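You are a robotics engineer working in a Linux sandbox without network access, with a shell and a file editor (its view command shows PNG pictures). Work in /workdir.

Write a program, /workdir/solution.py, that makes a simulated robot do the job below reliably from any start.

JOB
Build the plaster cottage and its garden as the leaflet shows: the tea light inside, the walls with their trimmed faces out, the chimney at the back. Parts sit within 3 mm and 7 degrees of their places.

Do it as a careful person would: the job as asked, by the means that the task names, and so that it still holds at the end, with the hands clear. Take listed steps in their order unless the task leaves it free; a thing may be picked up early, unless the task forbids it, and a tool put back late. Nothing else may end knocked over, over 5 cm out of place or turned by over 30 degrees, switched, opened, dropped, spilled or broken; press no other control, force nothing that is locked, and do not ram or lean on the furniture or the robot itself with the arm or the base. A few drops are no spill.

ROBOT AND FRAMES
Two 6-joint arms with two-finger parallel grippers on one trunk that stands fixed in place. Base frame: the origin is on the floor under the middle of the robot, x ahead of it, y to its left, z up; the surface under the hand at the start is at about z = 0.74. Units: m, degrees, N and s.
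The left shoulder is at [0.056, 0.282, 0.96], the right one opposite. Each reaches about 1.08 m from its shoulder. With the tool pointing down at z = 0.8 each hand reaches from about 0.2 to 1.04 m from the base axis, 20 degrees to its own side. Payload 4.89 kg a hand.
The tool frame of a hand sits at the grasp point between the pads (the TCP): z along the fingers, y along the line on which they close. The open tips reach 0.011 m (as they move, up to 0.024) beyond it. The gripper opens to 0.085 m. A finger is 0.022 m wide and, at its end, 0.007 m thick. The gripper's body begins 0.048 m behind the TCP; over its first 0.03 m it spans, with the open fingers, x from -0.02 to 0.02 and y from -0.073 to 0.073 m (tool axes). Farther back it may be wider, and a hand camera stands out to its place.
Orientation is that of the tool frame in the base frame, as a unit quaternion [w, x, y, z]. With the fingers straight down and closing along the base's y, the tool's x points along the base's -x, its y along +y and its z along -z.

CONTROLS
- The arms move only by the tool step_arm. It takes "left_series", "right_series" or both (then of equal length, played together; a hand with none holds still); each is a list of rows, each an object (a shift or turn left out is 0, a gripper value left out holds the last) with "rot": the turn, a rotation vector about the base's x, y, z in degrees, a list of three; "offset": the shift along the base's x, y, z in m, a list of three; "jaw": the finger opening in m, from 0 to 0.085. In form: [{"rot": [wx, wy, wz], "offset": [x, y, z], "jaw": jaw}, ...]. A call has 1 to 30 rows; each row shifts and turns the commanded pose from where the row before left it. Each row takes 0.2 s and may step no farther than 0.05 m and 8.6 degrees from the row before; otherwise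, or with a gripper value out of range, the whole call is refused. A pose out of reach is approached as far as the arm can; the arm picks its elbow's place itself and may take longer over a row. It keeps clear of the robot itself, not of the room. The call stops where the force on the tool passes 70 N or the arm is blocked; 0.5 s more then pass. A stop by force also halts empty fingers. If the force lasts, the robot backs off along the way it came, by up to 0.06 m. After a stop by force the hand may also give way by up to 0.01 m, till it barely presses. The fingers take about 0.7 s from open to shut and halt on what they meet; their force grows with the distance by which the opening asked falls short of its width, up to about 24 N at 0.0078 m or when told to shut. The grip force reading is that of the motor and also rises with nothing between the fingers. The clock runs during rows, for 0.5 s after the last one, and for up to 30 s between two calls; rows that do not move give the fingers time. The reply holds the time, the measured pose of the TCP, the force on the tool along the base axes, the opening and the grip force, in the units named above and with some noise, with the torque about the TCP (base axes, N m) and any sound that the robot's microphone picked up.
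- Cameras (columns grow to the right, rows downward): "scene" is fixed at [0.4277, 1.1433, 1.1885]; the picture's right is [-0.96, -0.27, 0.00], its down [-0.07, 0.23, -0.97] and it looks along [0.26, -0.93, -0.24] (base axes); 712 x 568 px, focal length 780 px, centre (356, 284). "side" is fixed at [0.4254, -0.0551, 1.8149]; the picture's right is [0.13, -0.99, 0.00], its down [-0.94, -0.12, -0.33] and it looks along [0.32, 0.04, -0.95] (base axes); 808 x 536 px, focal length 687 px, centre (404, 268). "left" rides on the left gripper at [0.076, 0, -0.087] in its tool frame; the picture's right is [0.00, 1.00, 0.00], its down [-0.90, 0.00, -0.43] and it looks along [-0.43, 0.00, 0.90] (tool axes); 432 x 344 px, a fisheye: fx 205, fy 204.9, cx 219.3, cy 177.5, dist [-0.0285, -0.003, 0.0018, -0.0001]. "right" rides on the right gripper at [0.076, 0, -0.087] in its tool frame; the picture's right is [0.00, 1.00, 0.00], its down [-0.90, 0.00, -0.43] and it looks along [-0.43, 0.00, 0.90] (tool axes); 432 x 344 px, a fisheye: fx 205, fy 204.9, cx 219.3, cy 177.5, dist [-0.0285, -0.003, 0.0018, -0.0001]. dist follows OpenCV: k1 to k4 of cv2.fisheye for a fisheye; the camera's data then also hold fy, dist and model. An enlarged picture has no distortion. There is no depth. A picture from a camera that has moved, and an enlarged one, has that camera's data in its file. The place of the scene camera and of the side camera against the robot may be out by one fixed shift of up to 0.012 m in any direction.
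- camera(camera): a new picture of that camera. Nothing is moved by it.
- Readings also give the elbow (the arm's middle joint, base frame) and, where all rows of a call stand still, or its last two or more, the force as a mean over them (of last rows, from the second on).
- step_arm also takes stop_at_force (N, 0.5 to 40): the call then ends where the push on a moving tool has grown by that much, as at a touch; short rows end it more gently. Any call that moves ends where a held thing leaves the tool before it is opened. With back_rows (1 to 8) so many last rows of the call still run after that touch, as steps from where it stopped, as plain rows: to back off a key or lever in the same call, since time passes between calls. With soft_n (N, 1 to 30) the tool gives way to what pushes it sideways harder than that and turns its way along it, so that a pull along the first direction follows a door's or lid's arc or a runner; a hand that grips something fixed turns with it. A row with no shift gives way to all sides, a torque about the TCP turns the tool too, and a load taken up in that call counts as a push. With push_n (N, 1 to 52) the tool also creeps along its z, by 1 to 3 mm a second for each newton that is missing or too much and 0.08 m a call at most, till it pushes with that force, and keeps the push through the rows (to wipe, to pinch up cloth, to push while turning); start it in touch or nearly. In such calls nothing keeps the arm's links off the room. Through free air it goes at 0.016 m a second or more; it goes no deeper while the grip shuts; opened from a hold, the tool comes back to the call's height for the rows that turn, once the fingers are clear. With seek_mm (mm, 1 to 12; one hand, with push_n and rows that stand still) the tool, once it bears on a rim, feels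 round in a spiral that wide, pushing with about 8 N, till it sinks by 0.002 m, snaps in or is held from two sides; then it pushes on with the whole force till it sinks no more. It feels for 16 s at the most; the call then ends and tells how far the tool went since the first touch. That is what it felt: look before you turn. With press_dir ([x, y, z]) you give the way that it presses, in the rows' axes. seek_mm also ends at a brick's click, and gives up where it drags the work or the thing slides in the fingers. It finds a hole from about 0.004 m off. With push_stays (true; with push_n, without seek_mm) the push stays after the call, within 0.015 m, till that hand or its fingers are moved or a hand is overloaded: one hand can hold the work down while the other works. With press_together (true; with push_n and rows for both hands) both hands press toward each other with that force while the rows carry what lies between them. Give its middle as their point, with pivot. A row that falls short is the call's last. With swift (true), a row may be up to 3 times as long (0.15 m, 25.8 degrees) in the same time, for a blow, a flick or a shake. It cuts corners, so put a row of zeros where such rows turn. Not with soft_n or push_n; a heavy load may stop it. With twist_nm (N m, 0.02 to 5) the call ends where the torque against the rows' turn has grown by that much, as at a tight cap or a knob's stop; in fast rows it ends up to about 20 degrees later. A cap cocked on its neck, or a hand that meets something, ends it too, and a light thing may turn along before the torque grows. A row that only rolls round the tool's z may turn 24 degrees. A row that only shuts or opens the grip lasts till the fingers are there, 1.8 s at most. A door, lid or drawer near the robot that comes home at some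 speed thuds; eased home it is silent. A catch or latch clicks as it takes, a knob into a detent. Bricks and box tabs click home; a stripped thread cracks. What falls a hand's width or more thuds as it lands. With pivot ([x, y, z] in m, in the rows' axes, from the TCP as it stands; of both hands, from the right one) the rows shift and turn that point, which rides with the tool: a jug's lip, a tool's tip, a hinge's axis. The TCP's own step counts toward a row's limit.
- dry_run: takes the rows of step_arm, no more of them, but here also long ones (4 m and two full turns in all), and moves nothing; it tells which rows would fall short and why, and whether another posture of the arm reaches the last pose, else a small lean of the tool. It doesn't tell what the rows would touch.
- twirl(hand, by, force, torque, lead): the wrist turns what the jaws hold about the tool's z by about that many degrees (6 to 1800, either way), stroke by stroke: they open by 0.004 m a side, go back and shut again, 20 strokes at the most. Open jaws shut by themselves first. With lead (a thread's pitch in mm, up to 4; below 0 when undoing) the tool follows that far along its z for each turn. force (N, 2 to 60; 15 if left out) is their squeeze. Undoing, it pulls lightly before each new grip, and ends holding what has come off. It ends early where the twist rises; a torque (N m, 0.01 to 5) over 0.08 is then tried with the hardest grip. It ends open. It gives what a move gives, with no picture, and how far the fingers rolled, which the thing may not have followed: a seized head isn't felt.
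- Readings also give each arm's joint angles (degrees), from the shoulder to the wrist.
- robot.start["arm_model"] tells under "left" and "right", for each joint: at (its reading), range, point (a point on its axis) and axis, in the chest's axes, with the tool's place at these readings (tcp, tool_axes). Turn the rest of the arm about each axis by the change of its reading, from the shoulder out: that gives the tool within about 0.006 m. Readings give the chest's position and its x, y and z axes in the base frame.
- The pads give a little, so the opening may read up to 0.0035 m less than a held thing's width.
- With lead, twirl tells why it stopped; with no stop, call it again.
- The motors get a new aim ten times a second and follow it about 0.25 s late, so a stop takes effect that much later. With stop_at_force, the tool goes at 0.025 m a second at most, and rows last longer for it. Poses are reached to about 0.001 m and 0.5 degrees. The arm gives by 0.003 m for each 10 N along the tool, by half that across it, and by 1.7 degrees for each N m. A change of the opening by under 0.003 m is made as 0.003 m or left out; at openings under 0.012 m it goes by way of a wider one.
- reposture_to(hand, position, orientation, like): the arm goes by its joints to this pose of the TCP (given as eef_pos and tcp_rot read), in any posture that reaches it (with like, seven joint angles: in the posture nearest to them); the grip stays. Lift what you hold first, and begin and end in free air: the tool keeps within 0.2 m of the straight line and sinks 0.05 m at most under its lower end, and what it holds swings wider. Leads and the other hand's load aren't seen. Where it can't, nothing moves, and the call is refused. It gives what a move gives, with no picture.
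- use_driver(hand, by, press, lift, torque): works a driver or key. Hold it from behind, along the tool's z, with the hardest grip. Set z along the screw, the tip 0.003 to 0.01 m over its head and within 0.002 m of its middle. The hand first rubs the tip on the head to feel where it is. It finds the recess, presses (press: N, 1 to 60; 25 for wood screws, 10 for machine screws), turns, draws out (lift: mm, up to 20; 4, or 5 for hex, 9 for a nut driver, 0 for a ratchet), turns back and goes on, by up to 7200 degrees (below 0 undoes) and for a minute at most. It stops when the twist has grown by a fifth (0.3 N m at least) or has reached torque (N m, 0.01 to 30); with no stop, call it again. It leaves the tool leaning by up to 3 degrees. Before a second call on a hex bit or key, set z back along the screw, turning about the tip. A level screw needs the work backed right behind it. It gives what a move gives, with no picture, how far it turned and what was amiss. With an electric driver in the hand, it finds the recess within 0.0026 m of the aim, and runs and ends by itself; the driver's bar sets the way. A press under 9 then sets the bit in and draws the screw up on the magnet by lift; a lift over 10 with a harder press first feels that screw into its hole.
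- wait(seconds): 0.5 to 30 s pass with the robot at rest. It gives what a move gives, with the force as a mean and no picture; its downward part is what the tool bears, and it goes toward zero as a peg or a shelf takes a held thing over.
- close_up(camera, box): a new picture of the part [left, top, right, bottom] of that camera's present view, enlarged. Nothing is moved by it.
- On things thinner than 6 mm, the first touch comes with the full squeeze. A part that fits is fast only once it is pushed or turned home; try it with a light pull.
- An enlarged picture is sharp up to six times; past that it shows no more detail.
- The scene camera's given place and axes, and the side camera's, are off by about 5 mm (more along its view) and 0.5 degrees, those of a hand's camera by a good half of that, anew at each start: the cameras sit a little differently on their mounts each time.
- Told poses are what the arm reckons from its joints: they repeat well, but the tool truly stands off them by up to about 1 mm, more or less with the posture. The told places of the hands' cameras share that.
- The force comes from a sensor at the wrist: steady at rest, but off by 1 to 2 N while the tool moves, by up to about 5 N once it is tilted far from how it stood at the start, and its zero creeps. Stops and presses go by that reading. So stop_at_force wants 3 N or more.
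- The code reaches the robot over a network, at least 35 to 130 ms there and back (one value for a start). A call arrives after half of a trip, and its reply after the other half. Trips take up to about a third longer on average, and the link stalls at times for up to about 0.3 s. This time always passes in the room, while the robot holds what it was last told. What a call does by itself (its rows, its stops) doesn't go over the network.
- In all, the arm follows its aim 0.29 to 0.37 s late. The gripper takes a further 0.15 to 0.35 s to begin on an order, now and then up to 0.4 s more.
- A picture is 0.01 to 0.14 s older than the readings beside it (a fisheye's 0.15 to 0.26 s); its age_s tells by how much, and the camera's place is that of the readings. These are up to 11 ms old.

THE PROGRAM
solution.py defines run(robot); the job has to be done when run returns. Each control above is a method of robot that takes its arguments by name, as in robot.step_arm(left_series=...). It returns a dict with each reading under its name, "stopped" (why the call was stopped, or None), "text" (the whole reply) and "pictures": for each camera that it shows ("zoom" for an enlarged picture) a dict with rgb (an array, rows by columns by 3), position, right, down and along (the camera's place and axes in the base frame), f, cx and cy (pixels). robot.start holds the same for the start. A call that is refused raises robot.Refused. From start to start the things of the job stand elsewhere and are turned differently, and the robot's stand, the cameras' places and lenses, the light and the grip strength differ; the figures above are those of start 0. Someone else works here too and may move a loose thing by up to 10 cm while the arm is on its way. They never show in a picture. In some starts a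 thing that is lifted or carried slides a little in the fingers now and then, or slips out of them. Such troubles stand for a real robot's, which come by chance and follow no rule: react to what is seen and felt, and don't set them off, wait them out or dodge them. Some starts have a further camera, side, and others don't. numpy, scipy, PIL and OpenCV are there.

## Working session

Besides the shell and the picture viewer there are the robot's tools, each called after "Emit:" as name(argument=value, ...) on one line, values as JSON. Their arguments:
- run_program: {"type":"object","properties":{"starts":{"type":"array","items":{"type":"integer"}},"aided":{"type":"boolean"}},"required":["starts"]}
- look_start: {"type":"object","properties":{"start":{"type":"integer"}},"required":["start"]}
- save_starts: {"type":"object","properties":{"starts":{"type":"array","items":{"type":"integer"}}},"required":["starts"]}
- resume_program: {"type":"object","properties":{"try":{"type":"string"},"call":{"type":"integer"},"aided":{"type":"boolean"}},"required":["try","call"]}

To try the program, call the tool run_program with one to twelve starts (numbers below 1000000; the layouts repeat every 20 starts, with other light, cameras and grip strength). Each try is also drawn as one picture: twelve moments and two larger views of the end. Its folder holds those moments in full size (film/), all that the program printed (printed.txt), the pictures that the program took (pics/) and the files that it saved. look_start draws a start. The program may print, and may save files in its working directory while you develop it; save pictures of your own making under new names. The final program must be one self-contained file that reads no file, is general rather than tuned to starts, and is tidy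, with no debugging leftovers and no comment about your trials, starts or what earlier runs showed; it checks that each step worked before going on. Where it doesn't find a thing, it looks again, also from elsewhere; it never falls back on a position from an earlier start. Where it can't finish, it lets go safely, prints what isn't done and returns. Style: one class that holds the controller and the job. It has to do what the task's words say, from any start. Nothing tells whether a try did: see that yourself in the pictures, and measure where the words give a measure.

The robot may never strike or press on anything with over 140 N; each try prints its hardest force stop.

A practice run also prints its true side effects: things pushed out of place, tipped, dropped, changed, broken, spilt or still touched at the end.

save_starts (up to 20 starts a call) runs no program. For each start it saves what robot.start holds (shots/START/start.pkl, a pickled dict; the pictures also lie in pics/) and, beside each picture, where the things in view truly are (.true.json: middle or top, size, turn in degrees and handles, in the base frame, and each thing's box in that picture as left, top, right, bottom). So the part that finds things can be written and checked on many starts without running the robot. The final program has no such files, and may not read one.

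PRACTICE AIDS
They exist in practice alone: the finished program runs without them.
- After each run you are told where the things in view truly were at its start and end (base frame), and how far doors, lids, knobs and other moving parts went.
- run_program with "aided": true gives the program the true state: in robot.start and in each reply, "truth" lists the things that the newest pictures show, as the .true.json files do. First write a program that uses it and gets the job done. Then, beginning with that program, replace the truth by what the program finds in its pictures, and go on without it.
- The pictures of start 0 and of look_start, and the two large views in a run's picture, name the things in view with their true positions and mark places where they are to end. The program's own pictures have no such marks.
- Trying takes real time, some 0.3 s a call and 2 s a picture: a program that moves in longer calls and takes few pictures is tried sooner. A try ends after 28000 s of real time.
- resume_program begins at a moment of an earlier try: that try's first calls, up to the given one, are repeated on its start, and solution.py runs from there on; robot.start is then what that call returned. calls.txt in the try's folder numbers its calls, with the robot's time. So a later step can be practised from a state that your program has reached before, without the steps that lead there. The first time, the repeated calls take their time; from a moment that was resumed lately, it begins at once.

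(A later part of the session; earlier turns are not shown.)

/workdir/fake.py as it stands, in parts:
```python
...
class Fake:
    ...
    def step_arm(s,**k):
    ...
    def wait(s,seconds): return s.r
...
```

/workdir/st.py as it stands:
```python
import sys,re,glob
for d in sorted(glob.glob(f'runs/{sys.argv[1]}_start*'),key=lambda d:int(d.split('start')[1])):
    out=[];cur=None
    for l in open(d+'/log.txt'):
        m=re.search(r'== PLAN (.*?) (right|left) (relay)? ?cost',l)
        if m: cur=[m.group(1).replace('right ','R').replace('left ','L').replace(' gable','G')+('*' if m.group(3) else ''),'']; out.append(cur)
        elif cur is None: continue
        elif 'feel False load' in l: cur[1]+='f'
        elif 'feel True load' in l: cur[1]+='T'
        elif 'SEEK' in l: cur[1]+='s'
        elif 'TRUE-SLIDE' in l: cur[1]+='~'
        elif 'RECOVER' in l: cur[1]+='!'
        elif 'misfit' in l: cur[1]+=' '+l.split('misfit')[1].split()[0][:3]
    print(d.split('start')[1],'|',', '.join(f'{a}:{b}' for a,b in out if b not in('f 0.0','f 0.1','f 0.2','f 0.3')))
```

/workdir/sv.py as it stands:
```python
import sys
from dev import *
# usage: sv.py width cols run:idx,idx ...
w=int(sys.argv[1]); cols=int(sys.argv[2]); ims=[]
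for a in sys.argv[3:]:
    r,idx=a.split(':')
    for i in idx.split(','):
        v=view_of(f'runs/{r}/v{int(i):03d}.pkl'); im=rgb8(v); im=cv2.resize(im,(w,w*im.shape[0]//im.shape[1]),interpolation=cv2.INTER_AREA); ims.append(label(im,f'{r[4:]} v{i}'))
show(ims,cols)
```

Emit:
run_program(starts=[0,9,10,11,12,13], aided=true)

```text
start 0: the program ran to its end; ended at 637 s after 371 calls; force stops 0; side effects: none; picture: runs/020_start0/film.png
truly, at the start (base frame, m): garden base middle [0.825, -0.091, 0.748], turned -87.0 degrees; door gable middle [0.822, 0.287, 0.797], turned -61.0 degrees; heart gable middle [0.875, 0.188, 0.797], turned -61.0 degrees; window wall middle [0.765, 0.256, 0.776], turned -61.0 degrees; picket fence middle [0.708, 0.224, 0.768], turned -61.0 degrees; window wall middle [0.818, 0.157, 0.776], turned -61.0 degrees; picket fence middle [0.761, 0.126, 0.768], turned -61.0 degrees; cottage roof middle [0.745, -0.31, 0.78], turned -84.0 degrees; chimney middle [0.971, -0.479, 0.754], turned 64.0 degrees; battery tea light middle [0.667, 0.021, 0.758], turned -141.0 degrees; garden tree middle [0.65, -0.17, 0.772], turned 34.0 degrees; garden tree middle [0.671, -0.455, 0.772], turned -132.0 degrees; toadstool middle [0.626, -0.246, 0.758], turned -36.0 degrees; pond frog middle [0.652, -0.059, 0.746], turned 97.0 degrees; panel rack middle [0.792, 0.206, 0.748], turned -61.0 degrees; gift bow cast middle [0.727, 0.471, 0.746], turned -75.0 degrees
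truly, at the end (base frame, m): garden base middle [0.826, -0.092, 0.748], turned -88.0 degrees; door gable middle [0.814, -0.092, 0.797], turned -88.0 degrees; heart gable middle [0.894, -0.089, 0.797], turned 92.0 degrees; window wall middle [0.853, -0.056, 0.776], turned -178.0 degrees; picket fence middle [0.758, -0.146, 0.768], turned -89.0 degrees; window wall middle [0.856, -0.125, 0.776], turned 2.0 degrees; picket fence middle [0.754, -0.042, 0.768], turned -88.0 degrees; cottage roof middle [0.853, -0.09, 0.834], turned -88.0 degrees; chimney middle [0.887, -0.089, 0.878], turned 92.0 degrees; battery tea light middle [0.853, -0.091, 0.765], turned -154.0 degrees; garden tree middle [0.881, -0.176, 0.78], turned 95.0 degrees; garden tree middle [0.875, -0.004, 0.78], turned -56.0 degrees; toadstool middle [0.802, -0.013, 0.766], turned -124.0 degrees; pond frog middle [0.809, -0.172, 0.758], turned -90.0 degrees
left wall: no clear way for the hand
The cottage and its garden are built.

start 9: the program ran to its end; ended at 562 s after 349 calls; force stops 0; side effects: none; picture: runs/020_start9/film.png
truly, at the start (base frame, m): garden base middle [0.731, -0.111, 0.748], turned 1.0 degrees; door gable middle [0.777, 0.247, 0.797], turned -95.0 degrees; heart gable middle [0.768, 0.136, 0.797], turned -95.0 degrees; window wall middle [0.712, 0.253, 0.776], turned -95.0 degrees; picket fence middle [0.647, 0.258, 0.768], turned -95.0 degrees; window wall middle [0.703, 0.141, 0.776], turned -95.0 degrees; picket fence middle [0.638, 0.147, 0.768], turned -95.0 degrees; cottage roof middle [0.695, -0.492, 0.78], turned -143.0 degrees; chimney middle [0.887, -0.463, 0.754], turned -172.0 degrees; battery tea light middle [0.548, -0.039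, 0.758], turned 23.0 degrees; garden tree middle [0.818, -0.26, 0.772], turned 94.0 degrees; garden tree middle [0.738, -0.283, 0.772], turned -131.0 degrees; toadstool middle [0.563, -0.154, 0.758], turned 103.0 degrees; pond frog middle [0.57, -0.214, 0.746], turned -89.0 degrees; panel rack middle [0.708, 0.197, 0.748], turned -95.0 degrees; gift bow cast middle [0.627, 0.471, 0.746], turned -75.0 degrees
truly, at the end (base frame, m): garden base middle [0.734, -0.111, 0.748], turned 1.0 degrees; door gable middle [0.734, -0.123, 0.797], turned 0.0 degrees; heart gable middle [0.734, -0.043, 0.797], turned -179.0 degrees; window wall middle [0.769, -0.082, 0.776], turned 91.0 degrees; picket fence middle [0.786, -0.181, 0.768], turned 0.0 degrees; window wall middle [0.699, -0.084, 0.776], turned -89.0 degrees; picket fence middle [0.683, -0.182, 0.768], turned 1.0 degrees; cottage roof middle [0.734, -0.083, 0.835], turned 0.0 degrees; chimney middle [0.734, -0.049, 0.879], turned 180.0 degrees; battery tea light middle [0.734, -0.083, 0.765], turned 23.0 degrees; garden tree middle [0.82, -0.058, 0.78], turned 126.0 degrees; garden tree middle [0.647, -0.061, 0.78], turned -130.0 degrees; toadstool middle [0.654, -0.134, 0.766], turned 89.0 degrees; pond frog middle [0.812, -0.13, 0.758], turned -2.0 degrees; gift bow cast middle [0.627, 0.471, 0.746], turned -75.0 degrees; gift butterfly cast middle [0.627, 0.56, 0.746], turned -110.0 degrees
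The cottage and its garden are built.

start 10: the program ran to its end; ended at 652 s after 370 calls; force stops 0; side effects: none; picture: runs/020_start10/film.png
truly, at the start (base frame, m): garden base middle [0.834, -0.211, 0.748], turned -90.0 degrees; door gable middle [0.9, 0.146, 0.797], turned -104.0 degrees; heart gable middle [0.873, 0.038, 0.797], turned -104.0 degrees; window wall middle [0.837, 0.162, 0.776], turned -104.0 degrees; picket fence middle [0.774, 0.178, 0.768], turned -104.0 degrees; window wall middle [0.81, 0.054, 0.776], turned -104.0 degrees; picket fence middle [0.747, 0.07, 0.768], turned -104.0 degrees; cottage roof middle [0.7, -0.41, 0.78], turned -2.0 degrees; chimney middle [0.844, -0.403, 0.754], turned -58.0 degrees; battery tea light middle [0.649, -0.261, 0.758], turned 170.0 degrees; garden tree middle [0.74, -0.544, 0.772], turned -69.0 degrees; garden tree middle [0.624, -0.535, 0.772], turned -122.0 degrees; toadstool middle [0.638, 0.058, 0.758], turned 94.0 degrees; pond frog middle [0.581, -0.271, 0.746], turned 95.0 degrees; panel rack middle [0.824, 0.108, 0.748], turned -104.0 degrees; gift bow cast middle [0.677, 0.371, 0.746], turned -75.0 degrees
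truly, at the end (base frame, m): garden base middle [0.833, -0.211, 0.748], turned -91.0 degrees; door gable middle [0.821, -0.21, 0.797], turned -91.0 degrees; heart gable middle [0.902, -0.211, 0.797], turned 89.0 degrees; window wall middle [0.861, -0.246, 0.776], turned -1.0 degrees; picket fence middle [0.763, -0.262, 0.768], turned -90.0 degrees; window wall middle [0.862, -0.176, 0.776], turned 179.0 degrees; picket fence middle [0.765, -0.157, 0.768], turned -91.0 degrees; cottage roof middle [0.862, -0.211, 0.834], turned -91.0 degrees; chimney middle [0.895, -0.211, 0.878], turned -91.0 degrees; battery tea light middle [0.862, -0.212, 0.765], turned 170.0 degrees; garden tree middle [0.885, -0.298, 0.78], turned 22.0 degrees; garden tree middle [0.887, -0.126, 0.78], turned -36.0 degrees; toadstool middle [0.812, -0.13, 0.766], turned -29.0 degrees; pond frog middle [0.814, -0.288, 0.758], turned -93.0 degrees; mini sanding block middle [0.61, 0.59, 0.748], turned -78.0 degrees
The cottage and its garden are built.

start 11: the program ran to its end; ended at 544 s after 343 calls; force stops 0; side effects: none; picture: runs/020_start11/film.png
truly, at the start (base frame, m): garden base middle [0.82, -0.218, 0.748], turned -86.0 degrees; door gable middle [0.876, 0.063, 0.797], turned -121.0 degrees; heart gable middle [0.818, -0.033, 0.797], turned -121.0 degrees; window wall middle [0.82, 0.097, 0.776], turned -121.0 degrees; picket fence middle [0.765, 0.13, 0.768], turned -121.0 degrees; window wall middle [0.762, 0.001, 0.776], turned -121.0 degrees; picket fence middle [0.706, 0.035, 0.768], turned -121.0 degrees; cottage roof middle [0.767, -0.477, 0.78], turned -22.0 degrees; chimney middle [0.72, -0.647, 0.754], turned -120.0 degrees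; battery tea light middle [0.683, -0.226, 0.758], turned 104.0 degrees; garden tree middle [0.911, -0.675, 0.772], turned -177.0 degrees; garden tree middle [0.598, -0.61, 0.772], turned -60.0 degrees; toadstool middle [0.619, 0.099, 0.758], turned 100.0 degrees; pond frog middle [0.602, -0.19, 0.746], turned -174.0 degrees; gift bow cast middle [0.677, 0.321, 0.746], turned -75.0 degrees; panel rack middle [0.791, 0.049, 0.748], turned -121.0 degrees
truly, at the end (base frame, m): garden base middle [0.82, -0.219, 0.748], turned -86.0 degrees; door gable middle [0.807, -0.219, 0.797], turned -86.0 degrees; heart gable middle [0.887, -0.214, 0.797], turned 94.0 degrees; window wall middle [0.85, -0.251, 0.776], turned 4.0 degrees; picket fence middle [0.754, -0.275, 0.768], turned -87.0 degrees; window wall middle [0.846, -0.181, 0.776], turned -176.0 degrees; picket fence middle [0.746, -0.171, 0.768], turned -86.0 degrees; cottage roof middle [0.847, -0.216, 0.834], turned -86.0 degrees; chimney middle [0.88, -0.213, 0.878], turned -86.0 degrees; battery tea light middle [0.847, -0.217, 0.765], turned 108.0 degrees; garden tree middle [0.878, -0.301, 0.78], turned -68.0 degrees; garden tree middle [0.866, -0.129, 0.78], turned -101.0 degrees; toadstool middle [0.792, -0.14, 0.766], turned -16.0 degrees; pond frog middle [0.806, -0.298, 0.758], turned -88.0 degrees; mini sanding block middle [0.61, 0.54, 0.748], turned -78.0 degrees
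The cottage and its garden are built.

start 12: the program ran to its end; ended at 133 s after 88 calls; force stops 0; side effects: none; picture: runs/020_start12/film.png
truly, at the start (base frame, m): garden base middle [0.825, -0.122, 0.748], turned -89.0 degrees; door gable middle [0.843, 0.224, 0.797], turned -70.0 degrees; heart gable middle [0.881, 0.118, 0.797], turned -70.0 degrees; window wall middle [0.782, 0.202, 0.776], turned -70.0 degrees; picket fence middle [0.721, 0.18, 0.768], turned -70.0 degrees; window wall middle [0.82, 0.097, 0.776], turned -70.0 degrees; picket fence middle [0.758, 0.075, 0.768], turned -70.0 degrees; cottage roof middle [0.986, -0.615, 0.78], turned 168.0 degrees; chimney middle [0.978, -0.432, 0.754], turned 175.0 degrees; battery tea light middle [0.671, -0.156, 0.758], turned 124.0 degrees; garden tree middle [0.88, -0.303, 0.772], turned -10.0 degrees; garden tree middle [0.901, -0.489, 0.772], turned -160.0 degrees; toadstool middle [0.956, -0.009, 0.758], turned 135.0 degrees; pond frog middle [0.848, -0.405, 0.746], turned 142.0 degrees; gift bow cast middle [0.727, 0.421, 0.746], turned -75.0 degrees; panel rack middle [0.801, 0.149, 0.748], turned -70.0 degrees
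truly, at the end (base frame, m): garden base middle [0.825, -0.122, 0.748], turned -89.0 degrees; door gable middle [0.843, 0.224, 0.797], turned -70.0 degrees; heart gable middle [0.881, 0.118, 0.797], turned -70.0 degrees; window wall middle [0.782, 0.202, 0.776], turned -70.0 degrees; picket fence middle [0.721, 0.18, 0.768], turned -70.0 degrees; window wall middle [0.82, 0.097, 0.776], turned -70.0 degrees; picket fence middle [0.758, 0.075, 0.768], turned -70.0 degrees; cottage roof middle [0.986, -0.615, 0.78], turned 168.0 degrees; chimney middle [0.978, -0.432, 0.754], turned 175.0 degrees; battery tea light middle [0.853, -0.122, 0.766], turned 125.0 degrees; garden tree middle [0.88, -0.303, 0.772], turned -10.0 degrees; garden tree middle [0.901, -0.489, 0.772], turned -160.0 degrees; toadstool middle [0.956, -0.009, 0.758], turned 135.0 degrees; pond frog middle [0.848, -0.405, 0.746], turned 142.0 degrees
back gable: no heart gable can be reached
back gable: no heart gable can be reached
back gable: no heart gable can be reached
back gable: no heart gable can be reached
back gable: no heart gable can be reached
back gable: no heart gable can be reached
back gable: no heart gable can be reached
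Not done: back gable, front gable, left wall, right wall, roof, chimney, left tree, right tree, frog, toadstool, left fence, right fence

start 13: the program ran to its end; ended at 645 s after 384 calls; force stops 0; side effects: ct fence0 broken; picture: runs/020_start13/film.png
truly, at the start (base frame, m): garden base middle [0.788, -0.072, 0.748], turned 118.0 degrees; door gable middle [0.733, 0.312, 0.797], turned -72.0 degrees; heart gable middle [0.768, 0.206, 0.797], turned -72.0 degrees; window wall middle [0.672, 0.292, 0.776], turned -72.0 degrees; picket fence middle [0.61, 0.272, 0.768], turned -72.0 degrees; window wall middle [0.707, 0.185, 0.776], turned -72.0 degrees; picket fence middle [0.645, 0.165, 0.768], turned -72.0 degrees; cottage roof middle [0.952, -0.312, 0.78], turned -160.0 degrees; chimney middle [0.778, -0.362, 0.754], turned -14.0 degrees; battery tea light middle [0.609, 0.011, 0.758], turned -51.0 degrees; garden tree middle [0.611, -0.272, 0.772], turned 170.0 degrees; garden tree middle [0.632, -0.349, 0.772], turned -79.0 degrees; toadstool middle [0.586, -0.17, 0.758], turned 50.0 degrees; pond frog middle [0.78, -0.256, 0.746], turned 63.0 degrees; panel rack middle [0.689, 0.239, 0.748], turned -72.0 degrees; gift bow cast middle [0.677, 0.521, 0.746], turned -75.0 degrees
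truly, at the end (base frame, m): garden base middle [0.792, -0.069, 0.748], turned 116.0 degrees; door gable middle [0.803, -0.063, 0.797], turned 116.0 degrees; heart gable middle [0.731, -0.099, 0.797], turned -64.0 degrees; window wall middle [0.751, -0.049, 0.776], turned -154.0 degrees; picket fence middle [6.048, -10.451, -59.981], turned 116.0 degrees; window wall middle [0.782, -0.112, 0.776], turned 27.0 degrees; picket fence middle [0.877, -0.085, 0.768], turned 116.0 degrees; cottage roof middle [0.768, -0.08, 0.834], turned 116.0 degrees; chimney middle [0.738, -0.096, 0.878], turned 26.0 degrees; battery tea light middle [0.767, -0.081, 0.765], turned -55.0 degrees; garden tree middle [0.783, -0.169, 0.78], turned -89.0 degrees; garden tree middle [0.707, -0.014, 0.78], turned -129.0 degrees; toadstool middle [0.846, -0.131, 0.766], turned 146.0 degrees; pond frog middle [0.775, 0.011, 0.758], turned 114.0 degrees
right fence: the fence isn't where it was
right fence: the fence isn't where it was
right fence: the fence isn't where it was
right fence: no fence can be reached
right fence: no fence can be reached
right fence: no fence can be reached
right fence: no fence can be reached
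Not done: right fence
```

```bash
cd /workdir; python3 st.py 020; grep -h "hover" runs/020_start*/log.txt | awk '{for(i=1;i<=NF;i++) if($i=="share") print $6, $(i+1)}' | sort | awk '{a[$1]=a[$1]" "$2} END{for(k in a) print k, a[k]}'; grep -n "PLAN" runs/020_start13/log.txt | tail -3; tail -45 runs/020_start13/log.txt | cut -c1-230
```

```text
0 | backG*:f, backG:fs 0.1, Lwall:f! 0.4, Rwall:fs 0.1, frog:f 0.4, Lfence:fs 0.2, Rfence:f 0.1 0.1 0.1 0.2 0.2 0.0 0.3 0.0 0.2 0.4 0.4 0.0 0.3 0.2 0.4 0.1 0.0
9 | backG:~f 0.1, Lwall:fs 0.3, Rwall:~f 0.4, roof:~f 0.4, frog:f 0.4, Lfence:fs 0.1, Rfence:fs 0.1 0.9, roof:f 0.1 0.1 0.1 0.2 0.2 0.2 0.3 0.4 0.2 0.2 0.2 0.1 0.2 0.1 0.1
10 | frontG:fs 0.1, Rwall*:fs, chimney:f 0.4, Ltree:~f 0.3, Rtree:fs 0.4, toadstool:fs 0.1, Lfence:fs 0.2, Rfence:fs 0.1 0.5 0.1 0.4 0.4 0.3 0.4 0.4 0.4 0.2 0.2 0.1 0.2 0.2 0.3 0.1 0.0
11 | chimney:~f 0.1, frog:f 0.7, Lfence:fs 0.2, Rfence:fs 0.0 0.1 0.2 0.1 0.4 0.1 0.1 0.3 0.3 0.7 0.7, frog:f 0.2 0.1 0.1 0.2 0.2 0.0 0.0
12 | tea light:f 0.1!!!!!!
13 | tea light:fs 0.2, frontG:fs 0.1, Lwall:~fs 0.1, Rwall:~f 0.2, chimney:fs 0.2, toadstool:fs 0.3, Lfence:fs 0.2, Rfence:fs!, Rfence*:, Rfence*:!, Rfence*:, Rfence*:!, Rfence*:!!!
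light  0.78 0.79 0.79 0.80 0.82 0.83
fence  0.20 0.27 0.81 0.84 0.86 0.86 0.86 0.86 0.87 0.87 0.88 0.88
chimney  0.72 0.80 0.80 0.83 0.83
frog  0.65 0.69 0.71 0.74 0.76 0.88
wall  0.75 0.83 0.86 0.89 0.90 0.90 0.91 0.92 0.92 0.93 0.95
tree  0.78 0.82 0.83 0.83 0.86 0.86 0.88 0.89 0.92 0.93
heart  0.89 0.92 0.93 0.95 0.95 0.97
roof  0.75 0.78 0.83 0.83 0.84 0.85
toadstool  0.69 0.75 0.78 0.87 0.91
door  0.90 0.92 0.93 0.93 0.97
234:591s c359 l == PLAN right fence left relay cost 1.4 [ 0.  -1.6 37.2 -8.5 -0.  90. ] w 61 at [956.7 163.8 748.4  -5.5 -23.2  75. ] cpu 0
236:600s c361 l == PLAN right fence left relay cost 8.2 [ 0.   5.9 38.5 15.8 -0.  90. ] w 61 at [965.3 158.9 748.4  -5.5 -23.2  75. ] cpu 1
244:615s c373 l == PLAN right fence left relay cost 2.0 [  0.    2.4  39.8   7.2  -0.  -90. ] w 61 at [ 957.6  160.9  744.4   -6.7  -21.6 -104.5] cpu 0
530s c321 r v90   in hand fence centre [-1.2  2. ] foot -1.3 turn 0.2 true [-0.5  0.   0.8] tilt 0
530s c321 r v90 confirm base  merit 0.87 share 0.88 n 262 d [-0.7 -0.2 -0.1] err [-0.8  1.6  0. ] yaw -0.2 tilt 0
532s c323 r v91   in hand fence centre [-1.4  2.1] foot -1.6 turn 0.4 true [0.1 0.3 0.3] tilt 0
532s c323 r v91 confirm base  merit 0.63 share 0.97 n 117 d [-0.1 -0.1 -0. ] err [-0.9  1.5  0. ] yaw -0.2 tilt 0
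538s c328 r   line 5 [ 0.2 -0.1 -0.4] [-0.2 -0.3 -0. ] spare 39
541s c329 r   feel False load [ 0.  -0.  13.8 -0.  -0.3 -0. ] [-0.2  0.4 -0.3]
   STOP 330 stopped in row 3 (right hand): the held thing left the tool; the commanded pose is now the measured one
   SOUND 330 crash
543s c330 r   SEEK [ 1.7 -1.4 -6.4]  the held thing left the tool; the commanded pose is now the
549s c334 r v92 confirm base  merit 0.65 share 0.99 n 102 d [ 0.5 -0.2  0.1] err [-0.4  1.3  0. ] yaw -0.1 tilt 0
549s c334 r v92 confirm fence FAIL merit 0.13 share 0.26 n 431 d [-0.9  0.6  0.3] err [-46.   95.2  -0.4] yaw 0.2 tilt 0
551s c336 r v93 confirm base  merit 0.58 share 1.00 n 85 d [0.  0.4 0. ] err [-0.4  1.7  0. ] yaw -0.1 tilt 0
551s c336 r v93 confirm fence FAIL merit 0.16 share 0.27 n 426 d [-0.2  1.  -0.1] err [-45.3  96.   -0.4] yaw -0.3 tilt 0
551s c336 r MISS fence inspect 1503
551s c336 r RECOVER NoneType: None
554s c338 r LOCATE fence 0.832 0.010
555s c340 r v94 confirm base  merit 0.59 share 0.92 n 287 d [-0.4 -0.4 -0.2] err [-0.8  1.3  0. ] yaw -0.3 tilt 0
561s c344 r HUNT [94, 95, 96] fence merit 0.44 share 0.44 whole 0.97 tilt 24 [947.  125.8 748.5  -6.7 -22.   82.3] err [ 62.4 213.1  -1.5] yaw -33.7 tilt 0
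561s c344 r  -> True cpu 8
561s c344 r == PLAN right fence left relay cost 1.5 [ 0.  -1.3 37.2 -7.3 -0.  90. ] w 61 at [947.  125.8 748.5  -6.7 -22.   82.3] cpu 0
576s c347 l v97 confirm fence  merit 0.55 share 0.58 n 261 d [0.9 0.4 6.3] err [ 63.1 212.7  -1.5] yaw -27.4 tilt 0
576s c347 l == PLAN right fence left relay cost 1.1 [-0.  -1.3 37.2 -7.3 -0.  90. ] w 61 at [947.9 126.2 748.5  -4.2 -22.6  88.6] cpu 0
578s c349 l v98 confirm fence  merit 0.55 share 0.60 n 261 d [ 0.4 -0.3  0.1] err [ 63.6 212.4  -1.5] yaw -27.4 tilt 0
580s c351 l v99 hover fence share 0.20 merit 0.20 n 494 [-1.9  1.5 -1.1] err [ 63.6 212.4  -1.5] yaw -27.4 tilt 0
580s c351 l MISS fence take 1569
580s c351 l RECOVER NoneType: None
583s c353 l LOCATE fence 0.948 0.126
591s c359 l HUNT [100, 101, 102] fence merit 0.56 share 0.56 whole 0.95 tilt 25 [956.7 163.8 748.4  -5.5 -23.2  75. ] err [ 71.7 250.7  -1.7] yaw -41.0 tilt 0
591s c359 l  -> True cpu 9
591s c359 l == PLAN right fence left relay cost 1.4 [ 0.  -1.6 37.2 -8.5 -0.  90. ] w 61 at [956.7 163.8 748.4  -5.5 -23.2  75. ] cpu 0
600s c361 l v103 confirm fence  merit 0.33 share 0.44 n 288 d [ 8.6 -4.9  0. ] err [ 80.3 245.8  -1.7] yaw -41.0 tilt 0
600s c361 l == PLAN right fence left relay cost 8.2 [ 0.   5.9 38.5 15.8 -0.  90. ] w 61 at [965.3 158.9 748.4  -5.5 -23.2  75. ] cpu 1
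602s c363 l v104 confirm fence  merit 0.33 share 0.40 n 261 d [-0.3 -4.9  0.1] err [ 80.  240.8  -1.7] yaw -40.9 tilt 0
604s c365 l v105 hover fence share 0.27 merit 0.19 n 472 [-0.4  0.8  0.2] err [ 80.  240.8  -1.7] yaw -40.9 tilt 0
604s c365 l MISS fence take 1569
604s c365 l RECOVER NoneType: None
607s c367 l LOCATE fence 0.965 0.154
615s c373 l HUNT [106, 107, 108] fence merit 0.57 share 0.58 whole 0.91 tilt 23 [ 957.6  160.9  744.4   -6.7  -21.6 -104.5] err [ 73.2 248.2  -5.6] yaw 139.5 tilt 0
615s c373 l  -> True cpu 10
615s c373 l == PLAN right fence left relay cost 2.0 [  0.    2.4  39.8   7.2  -0.  -90. ] w 61 at [ 957.6  160.9  744.4   -6.7  -21.6 -104.5] cpu 0
626s c375 l v109 confirm fence  merit 0.32 share 0.42 n 281 d [ 8.2 -4.3 -1.3] err [ 81.4 244.   -5.6] yaw 138.2 tilt 0
626s c375 l RECOVER NoneType: None
630s c377 l RECOVER NoneType: None
634s c379 l RECOVER NoneType: None
645s c384 l END
```

```bash
cd /workdir && grep -B12 -A8 "RECOVER" runs/020_start0/log.txt | cut -c1-220; grep -v sighting runs/020_start12/log.txt | cut -c1-200 | head -30
```

```text
248s c143 l == PLAN left wall left  cost 1.5 [ 1.2 -0.  56.1 -0.  -5.  -0. ] w 10 at [763.7 256.1 748.    0.    0.  -61.5] cpu 0
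251s c145 l v47 confirm rack  merit 0.97 share 0.99 n 347 d [ 0.8  1.1 -0.3] err [-0.9  1.2  0. ] yaw -0.7 tilt 0
251s c145 l v47 confirm wall  merit 0.87 share 0.88 n 195 d [-0.2 -1.   0.2] err [0.5 0.3 0.1] yaw -0.6 tilt 0
256s c147 l v48 hover wall share 0.92 merit 0.46 n 166 [-1.8  1.3 -0.5] err [0.5 0.3 0.1] yaw -0.6 tilt 0
259s c148 l   feel True  [ 0.9  0.   0.7 -0.  -0.  -0. ] [0.7 0.  0.5]
261s c150 l   gripped wall [-0.4  0.4  0.9] gap 10.0 19.0
267s c153 l v49   in hand wall centre [-1.4  2.6] foot -1.4 turn 0.1 true [-0.1 -0.2  0. ] tilt 0
267s c153 l v49 confirm base  merit 0.98 share 0.99 n 425 d [-0.1 -0.7  0. ] err [-1.1  0.5  0. ] yaw -0.2 tilt 0
269s c155 l v50   in hand wall centre [-1.4  2.6] foot -1.4 turn 0.0 true [-0.1  0.3  0.6] tilt 0
269s c155 l v50 confirm base  merit 0.98 share 0.99 n 387 d [ 0.2  0.3 -0. ] err [-1.   0.8  0. ] yaw -0.2 tilt 0
274s c159 l   line 4 [-0.1  0.3 -0.4] [ 0.4 -0.  -0. ] spare 8
286s c161 l   feel False load [-0.1 -0.5  8.8  0.2 -0.1 -0. ] [0.7 0.  0.6]
289s c163 l RECOVER NoneType: None
295s c167 l v51 confirm base  merit 0.98 share 0.98 n 499 d [-0.3 -0.1  0.1] err [-1.2  0.7  0. ] yaw -0.2 tilt 0
295s c167 l v51 confirm wall  merit 0.92 share 0.92 n 178 d [1.2 0.4 0. ] err [-0.2  1.   0.1] yaw -0.2 tilt 0
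295s c167 l misfit 0.42 left wall [-1.2 -0.4 -0.   0.   0.   0. ]
295s c167 l == PLAN right wall left  cost 3.4 [ -3.7   0.   56.9  -0.   15.8 180. ] w 10 at [818.  158.  748.    0.    0.  -61.6] cpu 0
297s c169 l v52 confirm rack  merit 0.99 share 1.00 n 224 d [ 0.6 -0.6  0.2] err [-0.3  0.5  0. ] yaw -0.5 tilt 0
297s c169 l v52 confirm wall  merit 0.83 share 0.85 n 195 d [-0.3 -0.1 -0. ] err [ 0.4 -0.6  0.1] yaw -0.5 tilt 0
300s c171 l v53 hover wall share 0.93 merit 0.47 n 166 [0.1 0.7 0.2] err [ 0.4 -0.6  0.1] yaw -0.5 tilt 0
303s c172 l   feel True  [ 0.3 -0.2  0.1  0.1 -0.1 -0. ] [-0.4  0.1 -0.5]
38s c27 r calibrated [ 3.3  1.1 -7.9 -0.2  0.   0. ] z 0.7400 err [0.7 0.1 0. ] yaw 0.1 tilt 0
73s c52 l calibrated [-2.5  0.9 -2.3  0.1  0.2 -0.3] z 0.7400 err [0.3 0.7 0. ] yaw -0.2 tilt 0
73s c52 l == PLAN tea light right  cost 1.1 [  -0.    -0.    33.2   -0.     0.  -165. ] w 36 at [ 672.4 -155.6  740.     0.     0.     0. ] cpu 0
82s c55 r v25 confirm light  merit 0.76 share 0.90 n 170 d [-0.7 -0.8  0. ] err [ 0.7 -0.5 -0.5] yaw -0.0 tilt 0
84s c57 r v26 hover light share 0.80 merit 0.72 n 188 [-0.1  0.2  0. ] err [ 0.7 -0.5 -0.5] yaw -0.0 tilt 0
86s c58 r   feel True  [-0.4 -0.5 -0.5 -0.2 -0.1  0.2] [ 0.2 -0.3  0.5]
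88s c60 r   gripped light [-0.9  0.   0.4] gap 35.5 8.3
93s c63 r v27   in hand light centre [0.  1.1] foot 0.0 turn 0.0 true [-0.8  0.5 -0.1] tilt 0
93s c63 r v27 confirm base  merit 0.97 share 0.98 n 324 d [0.4 0.1 0. ] err [1.1 0.1 0. ] yaw 0.2 tilt 0
95s c65 r v28   in hand light centre [-0.   1.1] foot -0.0 turn 0.0 true [-0.5 -0.2 -0.5] tilt 0
95s c65 r v28 confirm base  merit 0.90 share 0.91 n 174 d [-0.3 -0.1 -0.3] err [ 0.8 -0.   0. ] yaw -0.1 tilt 0
99s c68 r   line 3 [-0.2 -0.4 -0.2] [-0.   0.   0.1] spare 76
103s c69 r   feel False load [0.1 0.1 7.2 0.  0.1 0.1] [-0.1  0.1  1.4]
107s c73 r v29 confirm base  merit 0.97 share 0.98 n 349 d [0.  0.3 0.3] err [0.8 0.2 0. ] yaw 0.2 tilt 0
107s c73 r v29 confirm light  merit 0.67 share 0.81 n 144 d [ 0.  -0.6  0. ] err [ 0.8  0.2 -0.5] yaw -0.0 tilt 0
107s c73 r misfit 0.18 tea light [ 0.6  0.   0.   0.   0.  90. ]
107s c73 r RECOVER NoneType: None
111s c75 r RECOVER NoneType: None
114s c77 r RECOVER NoneType: None
117s c79 r RECOVER NoneType: None
120s c81 r RECOVER NoneType: None
123s c83 r RECOVER NoneType: None
133s c88 r END
```

```bash
cd /workdir && grep -n "PLAN right fence" runs/020_start13/log.txt | head -1; sed -n '/== PLAN right fence/,/v90/p' runs/020_start13/log.txt | head -12 | cut -c1-200; sed -n '325,333p' runs/020_start13/calls.txt | cut -c1-600; ls runs/020_start13 | grep -v pkl; grep -h gripped runs/020_start13/log.txt; python3 sv.py 400 3 020_start13:90,91,92
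```

```text
199:512s c311 r == PLAN right fence right  cost 1.5 [13.  -0.  40.5 -0.  -0.  -0. ] w 8 at [611.2 272.1 748.    0.    0.  -72.1] cpu 0
512s c311 r == PLAN right fence right  cost 1.5 [13.  -0.  40.5 -0.  -0.  -0. ] w 8 at [611.2 272.1 748.    0.    0.  -72.1] cpu 0
515s c313 r v88 confirm rack  merit 0.82 share 0.91 n 326 d [0.1 0.3 0.1] err [0.2 0.4 0. ] yaw 0.1 tilt 0
515s c313 r v88 confirm fence  merit 0.64 share 0.64 n 453 d [-0.5 -0.  -0.4] err [ 0.7  0.2 -0.4] yaw -0.4 tilt 0
518s c315 r v89 hover fence share 0.86 merit 0.86 n 238 [-0.4  0.6  0.4] err [ 0.7  0.2 -0.4] yaw -0.4 tilt 0
521s c316 r   feel True  [ 0.  -0.7  0.4  0.  -0.  -0. ] [-0.3  1.  -0.3]
523s c318 r   gripped fence [-0.3 -0.1  0.3] gap 7.9 33.9
530s c321 r v90   in hand fence centre [-1.2  2. ] foot -1.3 turn 0.2 true [-0.5  0.   0.8] tilt 0
561s c344 r == PLAN right fence left relay cost 1.5 [ 0.  -1.3 37.2 -7.3 -0.  90. ] w 61 at [947.  125.8 748.5  -6.7 -22.   82.3] cpu 0
576s c347 l v97 confirm fence  merit 0.55 share 0.58 n 261 d [0.9 0.4 6.3] err [ 63.1 212.7  -1.5] yaw -27.4 tilt 0
576s c347 l == PLAN right fence left relay cost 1.1 [-0.  -1.3 37.2 -7.3 -0.  90. ] w 61 at [947.9 126.2 748.5  -4.2 -22.6  88.6] cpu 0
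578s c349 l v98 confirm fence  merit 0.55 share 0.60 n 261 d [ 0.4 -0.3  0.1] err [ 63.6 212.4  -1.5] yaw -27.4 tilt 0
580s c351 l v99 hover fence share 0.20 merit 0.20 n 494 [-1.9  1.5 -1.1] err [ 63.6 212.4  -1.5] yaw -27.4 tilt 0
325 534.5 s step_arm
326 535.6 s step_arm
327 536.7 s step_arm
328 537.8 s step_arm
329 540.6 s step_arm
330 543.1 s step_arm
331 544.2 s step_arm
332 545.7 s step_arm
333 549.4 s step_arm
calls.txt
film
film.png
log.txt
pics
printed.txt
solution.py
80s c63 l   gripped light [1.  0.2 0.4] gap 35.3 12.9
132s c89 l   gripped heart gable [ 0.1  0.1 -0.2] gap 10.1 26.3
166s c110 l   gripped door gable [-1.2 -0.8  0.8] gap 10.1 25.8
202s c133 l   gripped wall [ 0.1  0.4 -0.1] gap 10.1 25.4
243s c154 l   gripped wall [ 0.2 -0.2  0.9] gap 10.1 26.1
286s c176 r   gripped roof [ 0.1  0.2 -0.1] gap 22.0 16.3
316s c195 r   gripped chimney [ 0.7  0.3 -0.1] gap 24.8 20.2
346s c217 r   gripped tree [-0.4  0.1 -0.1] gap 32.0 19.9
374s c235 r   gripped tree [-0.1 -0.3 -0.2] gap 32.0 20.2
405s c254 r   gripped frog [ 0.1  0.4 -0.3] gap 28.1 20.5
432s c272 r   gripped toadstool [-0.9 -0.4 -0.2] gap 32.0 19.9
466s c292 r   gripped fence [-0.4 -0.1  0.3] gap 7.9 34.9
523s c318 r   gripped fence [-0.3 -0.1  0.3] gap 7.9 33.9
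```

View /workdir/m.png

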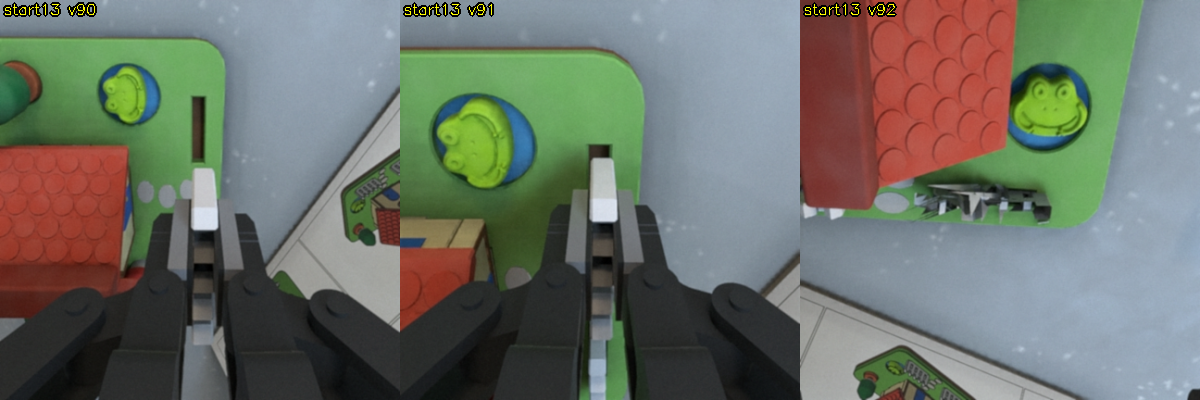

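```bash
cd /workdir && cat > solution.py <<'EOF'
import numpy as np
np.set_printoptions(precision=1,suppress=True,linewidth=200)
def run(robot):
    p0=np.array(robot.start['right_eef_pos'])
    def L(tag,o):
        print(tag,(np.array(o['right_eef_pos'])-p0)*1000,np.array(o['right_force']),np.array(o['right_torque'])*100,'gap %.1f'%(o['right_gripper_width']*1000),o['right_grip_force'],o.get('heard') or '',(o.get('stopped') or '')[:60])
    L('start',robot.start)
    o=robot.step_arm(right_series=[{'offset':[0,0,.001]}]); L('up',o)
    for j in (.007,.004,.007,.003,.0065,.0035,.0065):
        o=robot.step_arm(right_series=[{'jaw':j}]); o=robot.wait(seconds=.5); L('jaw %.1f'%(j*1000),o)
EOF
```

```text
(no output)
```

Emit:
resume_program(try="020_start13", call=329, aided=true)

```text
start 13: the program ran to its end; ended at 559 s after 15 calls; force stops 0; side effects: ct fence0 is still touched; picture: runs/021_start13/film.png
truly, at the start (base frame, m): garden base middle [0.788, -0.072, 0.748], turned 118.0 degrees; door gable middle [0.733, 0.312, 0.797], turned -72.0 degrees; heart gable middle [0.768, 0.206, 0.797], turned -72.0 degrees; window wall middle [0.672, 0.292, 0.776], turned -72.0 degrees; picket fence middle [0.61, 0.272, 0.768], turned -72.0 degrees; window wall middle [0.707, 0.185, 0.776], turned -72.0 degrees; picket fence middle [0.645, 0.165, 0.768], turned -72.0 degrees; cottage roof middle [0.952, -0.312, 0.78], turned -160.0 degrees; chimney middle [0.778, -0.362, 0.754], turned -14.0 degrees; battery tea light middle [0.609, 0.011, 0.758], turned -51.0 degrees; garden tree middle [0.611, -0.272, 0.772], turned 170.0 degrees; garden tree middle [0.632, -0.349, 0.772], turned -79.0 degrees; toadstool middle [0.586, -0.17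, 0.758], turned 50.0 degrees; pond frog middle [0.78, -0.256, 0.746], turned 63.0 degrees; panel rack middle [0.689, 0.239, 0.748], turned -72.0 degrees; gift bow cast middle [0.677, 0.521, 0.746], turned -75.0 degrees
truly, at the end (base frame, m): garden base middle [0.792, -0.069, 0.748], turned 116.0 degrees; door gable middle [0.803, -0.063, 0.797], turned 116.0 degrees; heart gable middle [0.731, -0.099, 0.797], turned -64.0 degrees; window wall middle [0.751, -0.049, 0.776], turned -154.0 degrees; picket fence middle [0.832, 0.008, 0.768], turned 116.0 degrees; window wall middle [0.782, -0.112, 0.776], turned 27.0 degrees; picket fence middle [0.877, -0.085, 0.768], turned 116.0 degrees; cottage roof middle [0.768, -0.081, 0.834], turned 116.0 degrees; chimney middle [0.738, -0.096, 0.878], turned 26.0 degrees; battery tea light middle [0.767, -0.081, 0.765], turned -55.0 degrees; garden tree middle [0.783, -0.169, 0.78], turned -89.0 degrees; garden tree middle [0.707, -0.014, 0.78], turned -129.0 degrees; toadstool middle [0.846, -0.131, 0.766], turned 146.0 degrees; pond frog middle [0.775, 0.011, 0.758], turned 114.0 degrees; leaflet middle [1.046, 0.008, 0.873], turned -90.0 degrees; panel rack middle [0.69, 0.239, 0.748], turned -72.0 degrees
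start [0. 0. 0.] [-0.2  0.4 -0.3] [-4. -4. -2.] gap 7.9 33.6  stopped in row 12 (right hand): the force on the tool change
up [-0.1  0.1  1.1] [-0.4  0.2 -0.5] [-1. -7. -1.] gap 7.9 33.6  
jaw 7.0 [-0.1  0.1  1.1] [-0.6  0.6 -0.3] [-6. -9. -1.] gap 7.9 1.2  
jaw 4.0 [-0.1  0.1  1.1] [-0.6  0.3 -0.1] [-1. -8. -1.] gap 7.9 17.6  
jaw 7.0 [-0.1  0.1  1.1] [-0.4  0.5 -0.2] [-5. -6. -1.] gap 7.9 29.3  
jaw 3.0 [-0.1  0.1  1.1] [-0.2  0.5 -0.3] [-3. -3. -2.] gap 7.9 29.2  
jaw 6.5 [-0.1  0.1  1.1] [-0.1  0.3 -0.3] [-1. -3. -2.] gap 7.9 31.4  
jaw 3.5 [-0.1  0.1  1.1] [-0.3  0.4 -0.1] [-2. -6. -2.] gap 7.9 30.7  
jaw 6.5 [-0.1  0.1  1.1] [-0.2  0.4 -0.2] [-2. -4. -2.] gap 7.9 31.5
```

```bash
cd /workdir && grep -h "gripped" runs/01[89]*/log.txt runs/020*/log.txt | awk '{k=$5; a[k]=a[k]" "$NF} END{for(k in a) print k, a[k]}'; cat > solution.py <<'EOF'
import numpy as np
np.set_printoptions(precision=1,suppress=True,linewidth=200)
def run(robot):
    p0=np.array(robot.start['right_eef_pos'])
    def L(tag,o):
        print(tag,(np.array(o['right_eef_pos'])-p0)*1000,np.array(o['right_force']),np.array(o['right_torque'])*100,'gap %.1f'%(o['right_gripper_width']*1000),o['right_grip_force'],o.get('heard') or '',(o.get('stopped') or '')[:160])
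        return o.get('heard')
    o=robot.step_arm(right_series=[{'jaw':.004}]*3,push_n=7,seek_mm=4,press_dir=[0,0,-1]); 
    if L('seek',o): return
    a=np.radians(116); n=np.array([-np.sin(a),np.cos(a),0])
    for k in range(8):
        o=robot.step_arm(right_series=[{'offset':(n*.001).tolist()},{},{},{}])
        if L('side %d'%k,o): return
    for k in range(14):
        o=robot.step_arm(right_series=[{'offset':[0,0,-.001]},{},{},{}])
        if L('down %d'%k,o): return
EOF
```

```text
light  9.9 22.1 23.0 16.9 17.1 16.9 12.6 12.3 8.3 15.6 20.5 8.3 12.9 8.7
fence  30.8 32.4 34.4 32.3 30.0 29.9 35.2 35.2 21.7 20.0 18.0 18.5 32.4 32.8 33.4 35.4 34.9 33.9 20.4 20.7
chimney  20.8 28.9 24.7 20.7 20.7 18.2 17.2 18.7 20.8 20.2 15.9
frog  21.1 23.2 24.2 21.0 21.0 17.8 17.9 19.8 23.6 20.9 20.5 18.0
tree  20.7 20.5 21.5 24.2 23.8 23.2 16.9 17.9 19.9 16.3 17.8 17.3 17.7 18.8 19.0 19.3 16.2 20.9 19.9 20.2 15.5 17.2
wall  10.1 9.9 30.8 30.3 32.4 31.3 19.0 19.4 19.2 21.4 22.0 27.3 21.9 16.6 16.6 20.0 20.6 19.4 20.5 20.7 19.6 20.5 19.0 19.3 24.6 24.0 23.6 27.2 27.3 25.4 26.1 16.9 17.2
heart  8.6 25.4 24.3 18.2 22.3 27.0 16.0 20.0 19.1 19.6 24.6 27.3 26.3 17.2
roof  21.2 30.1 31.5 17.8 21.7 25.1 17.8 18.9 19.4 25.2 16.3 15.8 15.9
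toadstool  24.0 22.9 17.8 16.9 17.6 18.8 17.3 16.2 19.9 16.1
door  8.9 30.7 33.2 19.1 22.1 26.1 15.5 20.1 18.8 24.0 26.6 25.8 16.9
```

Emit:
resume_program(try="020_start13", call=329, aided=false)

```text
start 13: the program ran to its end; ended at 543 s after 1 calls; force stops 0; side effects: ct fence0 broken; bit~0/7 is still touched; picture: runs/022_start13/film.png
truly, at the start (base frame, m): garden base middle [0.788, -0.072, 0.748], turned 118.0 degrees; door gable middle [0.733, 0.312, 0.797], turned -72.0 degrees; heart gable middle [0.768, 0.206, 0.797], turned -72.0 degrees; window wall middle [0.672, 0.292, 0.776], turned -72.0 degrees; picket fence middle [0.61, 0.272, 0.768], turned -72.0 degrees; window wall middle [0.707, 0.185, 0.776], turned -72.0 degrees; picket fence middle [0.645, 0.165, 0.768], turned -72.0 degrees; cottage roof middle [0.952, -0.312, 0.78], turned -160.0 degrees; chimney middle [0.778, -0.362, 0.754], turned -14.0 degrees; battery tea light middle [0.609, 0.011, 0.758], turned -51.0 degrees; garden tree middle [0.611, -0.272, 0.772], turned 170.0 degrees; garden tree middle [0.632, -0.349, 0.772], turned -79.0 degrees; toadstool middle [0.586, -0.17, 0.758], turned 50.0 degrees; pond frog middle [0.78, -0.256, 0.746], turned 63.0 degrees; panel rack middle [0.689, 0.239, 0.748], turned -72.0 degrees; gift bow cast middle [0.677, 0.521, 0.746], turned -75.0 degrees
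truly, at the end (base frame, m): garden base middle [0.792, -0.069, 0.748], turned 116.0 degrees; door gable middle [0.803, -0.063, 0.797], turned 116.0 degrees; heart gable middle [0.731, -0.099, 0.797], turned -64.0 degrees; window wall middle [0.751, -0.049, 0.776], turned -154.0 degrees; picket fence middle [6.048, -10.451, -59.981], turned 116.0 degrees; window wall middle [0.782, -0.112, 0.776], turned 27.0 degrees; picket fence middle [0.877, -0.085, 0.768], turned 116.0 degrees; cottage roof middle [0.768, -0.08, 0.834], turned 116.0 degrees; chimney middle [0.738, -0.096, 0.878], turned 26.0 degrees; garden tree middle [0.783, -0.169, 0.78], turned -89.0 degrees; garden tree middle [0.707, -0.014, 0.78], turned -129.0 degrees; toadstool middle [0.846, -0.131, 0.766], turned 146.0 degrees; pond frog middle [0.775, 0.011, 0.758], turned 114.0 degrees; leaflet middle [1.046, 0.008, 0.873], turned -90.0 degrees; panel rack middle [0.69, 0.239, 0.748], turned -72.0 degrees
seek [ 1.8 -1.6 -6.6] [ 0.2 -0.2  1.9] [-9. -6. -1.] gap 4.0 0.1 crash stopped in row 3 (right hand): the held thing left the tool; the commanded pose is now the measured one
```

```bash
cd /workdir && cat > solution.py <<'EOF'
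import numpy as np
np.set_printoptions(precision=1,suppress=True,linewidth=200)
def run(robot):
    p0=np.array(robot.start['right_eef_pos'])
    def L(tag,o):
        print(tag,(np.array(o['right_eef_pos'])-p0)*1000,np.array(o['right_force']),np.array(o['right_torque'])*100,'gap %.1f'%(o['right_gripper_width']*1000),o['right_grip_force'],o.get('heard') or '',(o.get('stopped') or '')[:60])
        return o.get('heard')
    L('up',robot.step_arm(right_series=[{'offset':[.0010,-.0012,.002]},{},{}]))
    L('in',robot.step_arm(right_series=[{'offset':[0,0,-.0014]}]*6,stop_at_force=4))
    a=np.radians(116); n=np.array([-np.sin(a),np.cos(a),0])
    for k in range(6):
        o=robot.step_arm(right_series=[{'offset':(n*.001).tolist()},{},{},{}])
        if L('side %d'%k,o): return
    o=robot.step_arm(right_series=[{'offset':(-n*.001).tolist()},{},{},{}])
    for k in range(14):
        o=robot.step_arm(right_series=[{'offset':[0,0,-.001]},{},{},{}])
        if L('down %d'%k,o): return
EOF
```

```text
(no output)
```

Emit:
resume_program(try="020_start13", call=329, aided=false)

```text
start 13: the program ran to its end; ended at 574 s after 23 calls; force stops 0; side effects: ct fence0 is still touched; picture: runs/023_start13/film.png
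truly, at the start (base frame, m): garden base middle [0.788, -0.072, 0.748], turned 118.0 degrees; door gable middle [0.733, 0.312, 0.797], turned -72.0 degrees; heart gable middle [0.768, 0.206, 0.797], turned -72.0 degrees; window wall middle [0.672, 0.292, 0.776], turned -72.0 degrees; picket fence middle [0.61, 0.272, 0.768], turned -72.0 degrees; window wall middle [0.707, 0.185, 0.776], turned -72.0 degrees; picket fence middle [0.645, 0.165, 0.768], turned -72.0 degrees; cottage roof middle [0.952, -0.312, 0.78], turned -160.0 degrees; chimney middle [0.778, -0.362, 0.754], turned -14.0 degrees; battery tea light middle [0.609, 0.011, 0.758], turned -51.0 degrees; garden tree middle [0.611, -0.272, 0.772], turned 170.0 degrees; garden tree middle [0.632, -0.349, 0.772], turned -79.0 degrees; toadstool middle [0.586, -0.17, 0.758], turned 50.0 degrees; pond frog middle [0.78, -0.256, 0.746], turned 63.0 degrees; panel rack middle [0.689, 0.239, 0.748], turned -72.0 degrees; gift bow cast middle [0.677, 0.521, 0.746], turned -75.0 degrees
truly, at the end (base frame, m): garden base middle [0.791, -0.069, 0.748], turned 116.0 degrees; door gable middle [0.803, -0.063, 0.797], turned 116.0 degrees; heart gable middle [0.731, -0.099, 0.797], turned -64.0 degrees; window wall middle [0.751, -0.049, 0.776], turned -154.0 degrees; picket fence middle [0.83, 0.006, 0.776], turned 116.0 degrees; window wall middle [0.782, -0.112, 0.776], turned 27.0 degrees; picket fence middle [0.877, -0.085, 0.768], turned 116.0 degrees; cottage roof middle [0.768, -0.081, 0.834], turned 116.0 degrees; chimney middle [0.738, -0.096, 0.878], turned 26.0 degrees; garden tree middle [0.783, -0.169, 0.78], turned -89.0 degrees; garden tree middle [0.707, -0.014, 0.78], turned -129.0 degrees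; pond frog middle [0.774, 0.011, 0.758], turned 114.0 degrees; leaflet middle [1.046, 0.008, 0.873], turned -90.0 degrees; panel rack middle [0.69, 0.239, 0.748], turned -72.0 degrees
up [ 1.  -1.7  2. ] [-0.2  1.  -0.6] [-11.  -3.  -2.] gap 7.9 34.0  
in [ 0.9 -1.6  1.7] [-0.2  0.5 -0.3] [-6. -4. -2.] gap 7.9 33.1  stopped in row 4 (right hand): the force on the tool changed
side 0 [ 0.3 -2.1  1.8] [ 0.1  0.4 -0.3] [-5. -1. -2.] gap 7.9 33.5  
side 1 [-0.8 -2.2  1.6] [0.2 0.3 0. ] [-2.  2. -1.] gap 7.9 33.5  
side 2 [-1.6 -2.4  1.6] [ 1.1  1.  -0.1] [ 4.  1. -3.] gap 7.9 33.7  
side 3 [-2.  -2.7  2. ] [2.4 1.5 0.4] [ 5. -2. -3.] gap 7.9 33.7  
side 4 [-2.1 -2.8  2.1] [2.9 2.1 0.9] [ 6. -8. -4.] gap 7.9 33.0  
side 5 [-3.7 -3.9  2.6] [0.9 0.9 2.4] [ 4.  5. -1.] gap 7.9 33.8  
down 0 [-3.7 -4.   2.6] [-0.4  0.7  4. ] [-2.  0.  0.] gap 7.9 33.6  
down 1 [-3.6 -4.   2.6] [-0.4  0.3  5.9] [0. 8. 1.] gap 7.9 33.8  
down 2 [-3.6 -3.9  2.6] [-0.8  0.2  7.3] [0. 9. 1.] gap 7.9 33.4  
down 3 [-3.5 -3.9  2.6] [-0.8 -0.4  9.7] [ 6. 19.  1.] gap 7.9 33.7  
down 4 [-3.4 -3.9  2.6] [-1.8 -0.6 11.3] [ 6. 13.  2.] gap 7.9 33.5  
down 5 [-3.2 -3.8  2.5] [-1.8 -0.4 12.9] [ 2. 21.  2.] gap 7.9 33.4  
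down 6 [-3.2 -3.6  2.6] [-1.  -2.2 14.8] [ 0. 22.  2.] gap 7.9 33.8  
down 7 [-2.9 -3.5  2.2] [-2.1 -0.8 16.4] [ 0. 29.  2.] gap 7.9 33.5  
down 8 [-2.7 -3.5  2.2] [-2.1 -0.9 16.3] [ 6. 21.  2.] gap 7.9 33.9  
down 9 [-2.6 -3.4  2.2] [-2.3 -1.3 19.7] [ 8. 33.  3.] gap 7.9 34.0  
down 10 [-2.6 -3.3  2.2] [-0.6 -1.6 20.9] [ 6. 23.  1.] gap 7.9 33.5  
down 11 [-2.2 -3.5  2.1] [-1.  -0.2 22.7] [ 7. 31.  1.] gap 7.9 33.9  
down 12 [-2.2 -3.4  2.2] [-1.  -2.  25.1] [ 9. 27.  2.] gap 7.9 33.5  
down 13 [-2.  -3.3  2.1] [-1.3 -1.  26.4] [13. 35.  3.] gap 7.9 33.9
```

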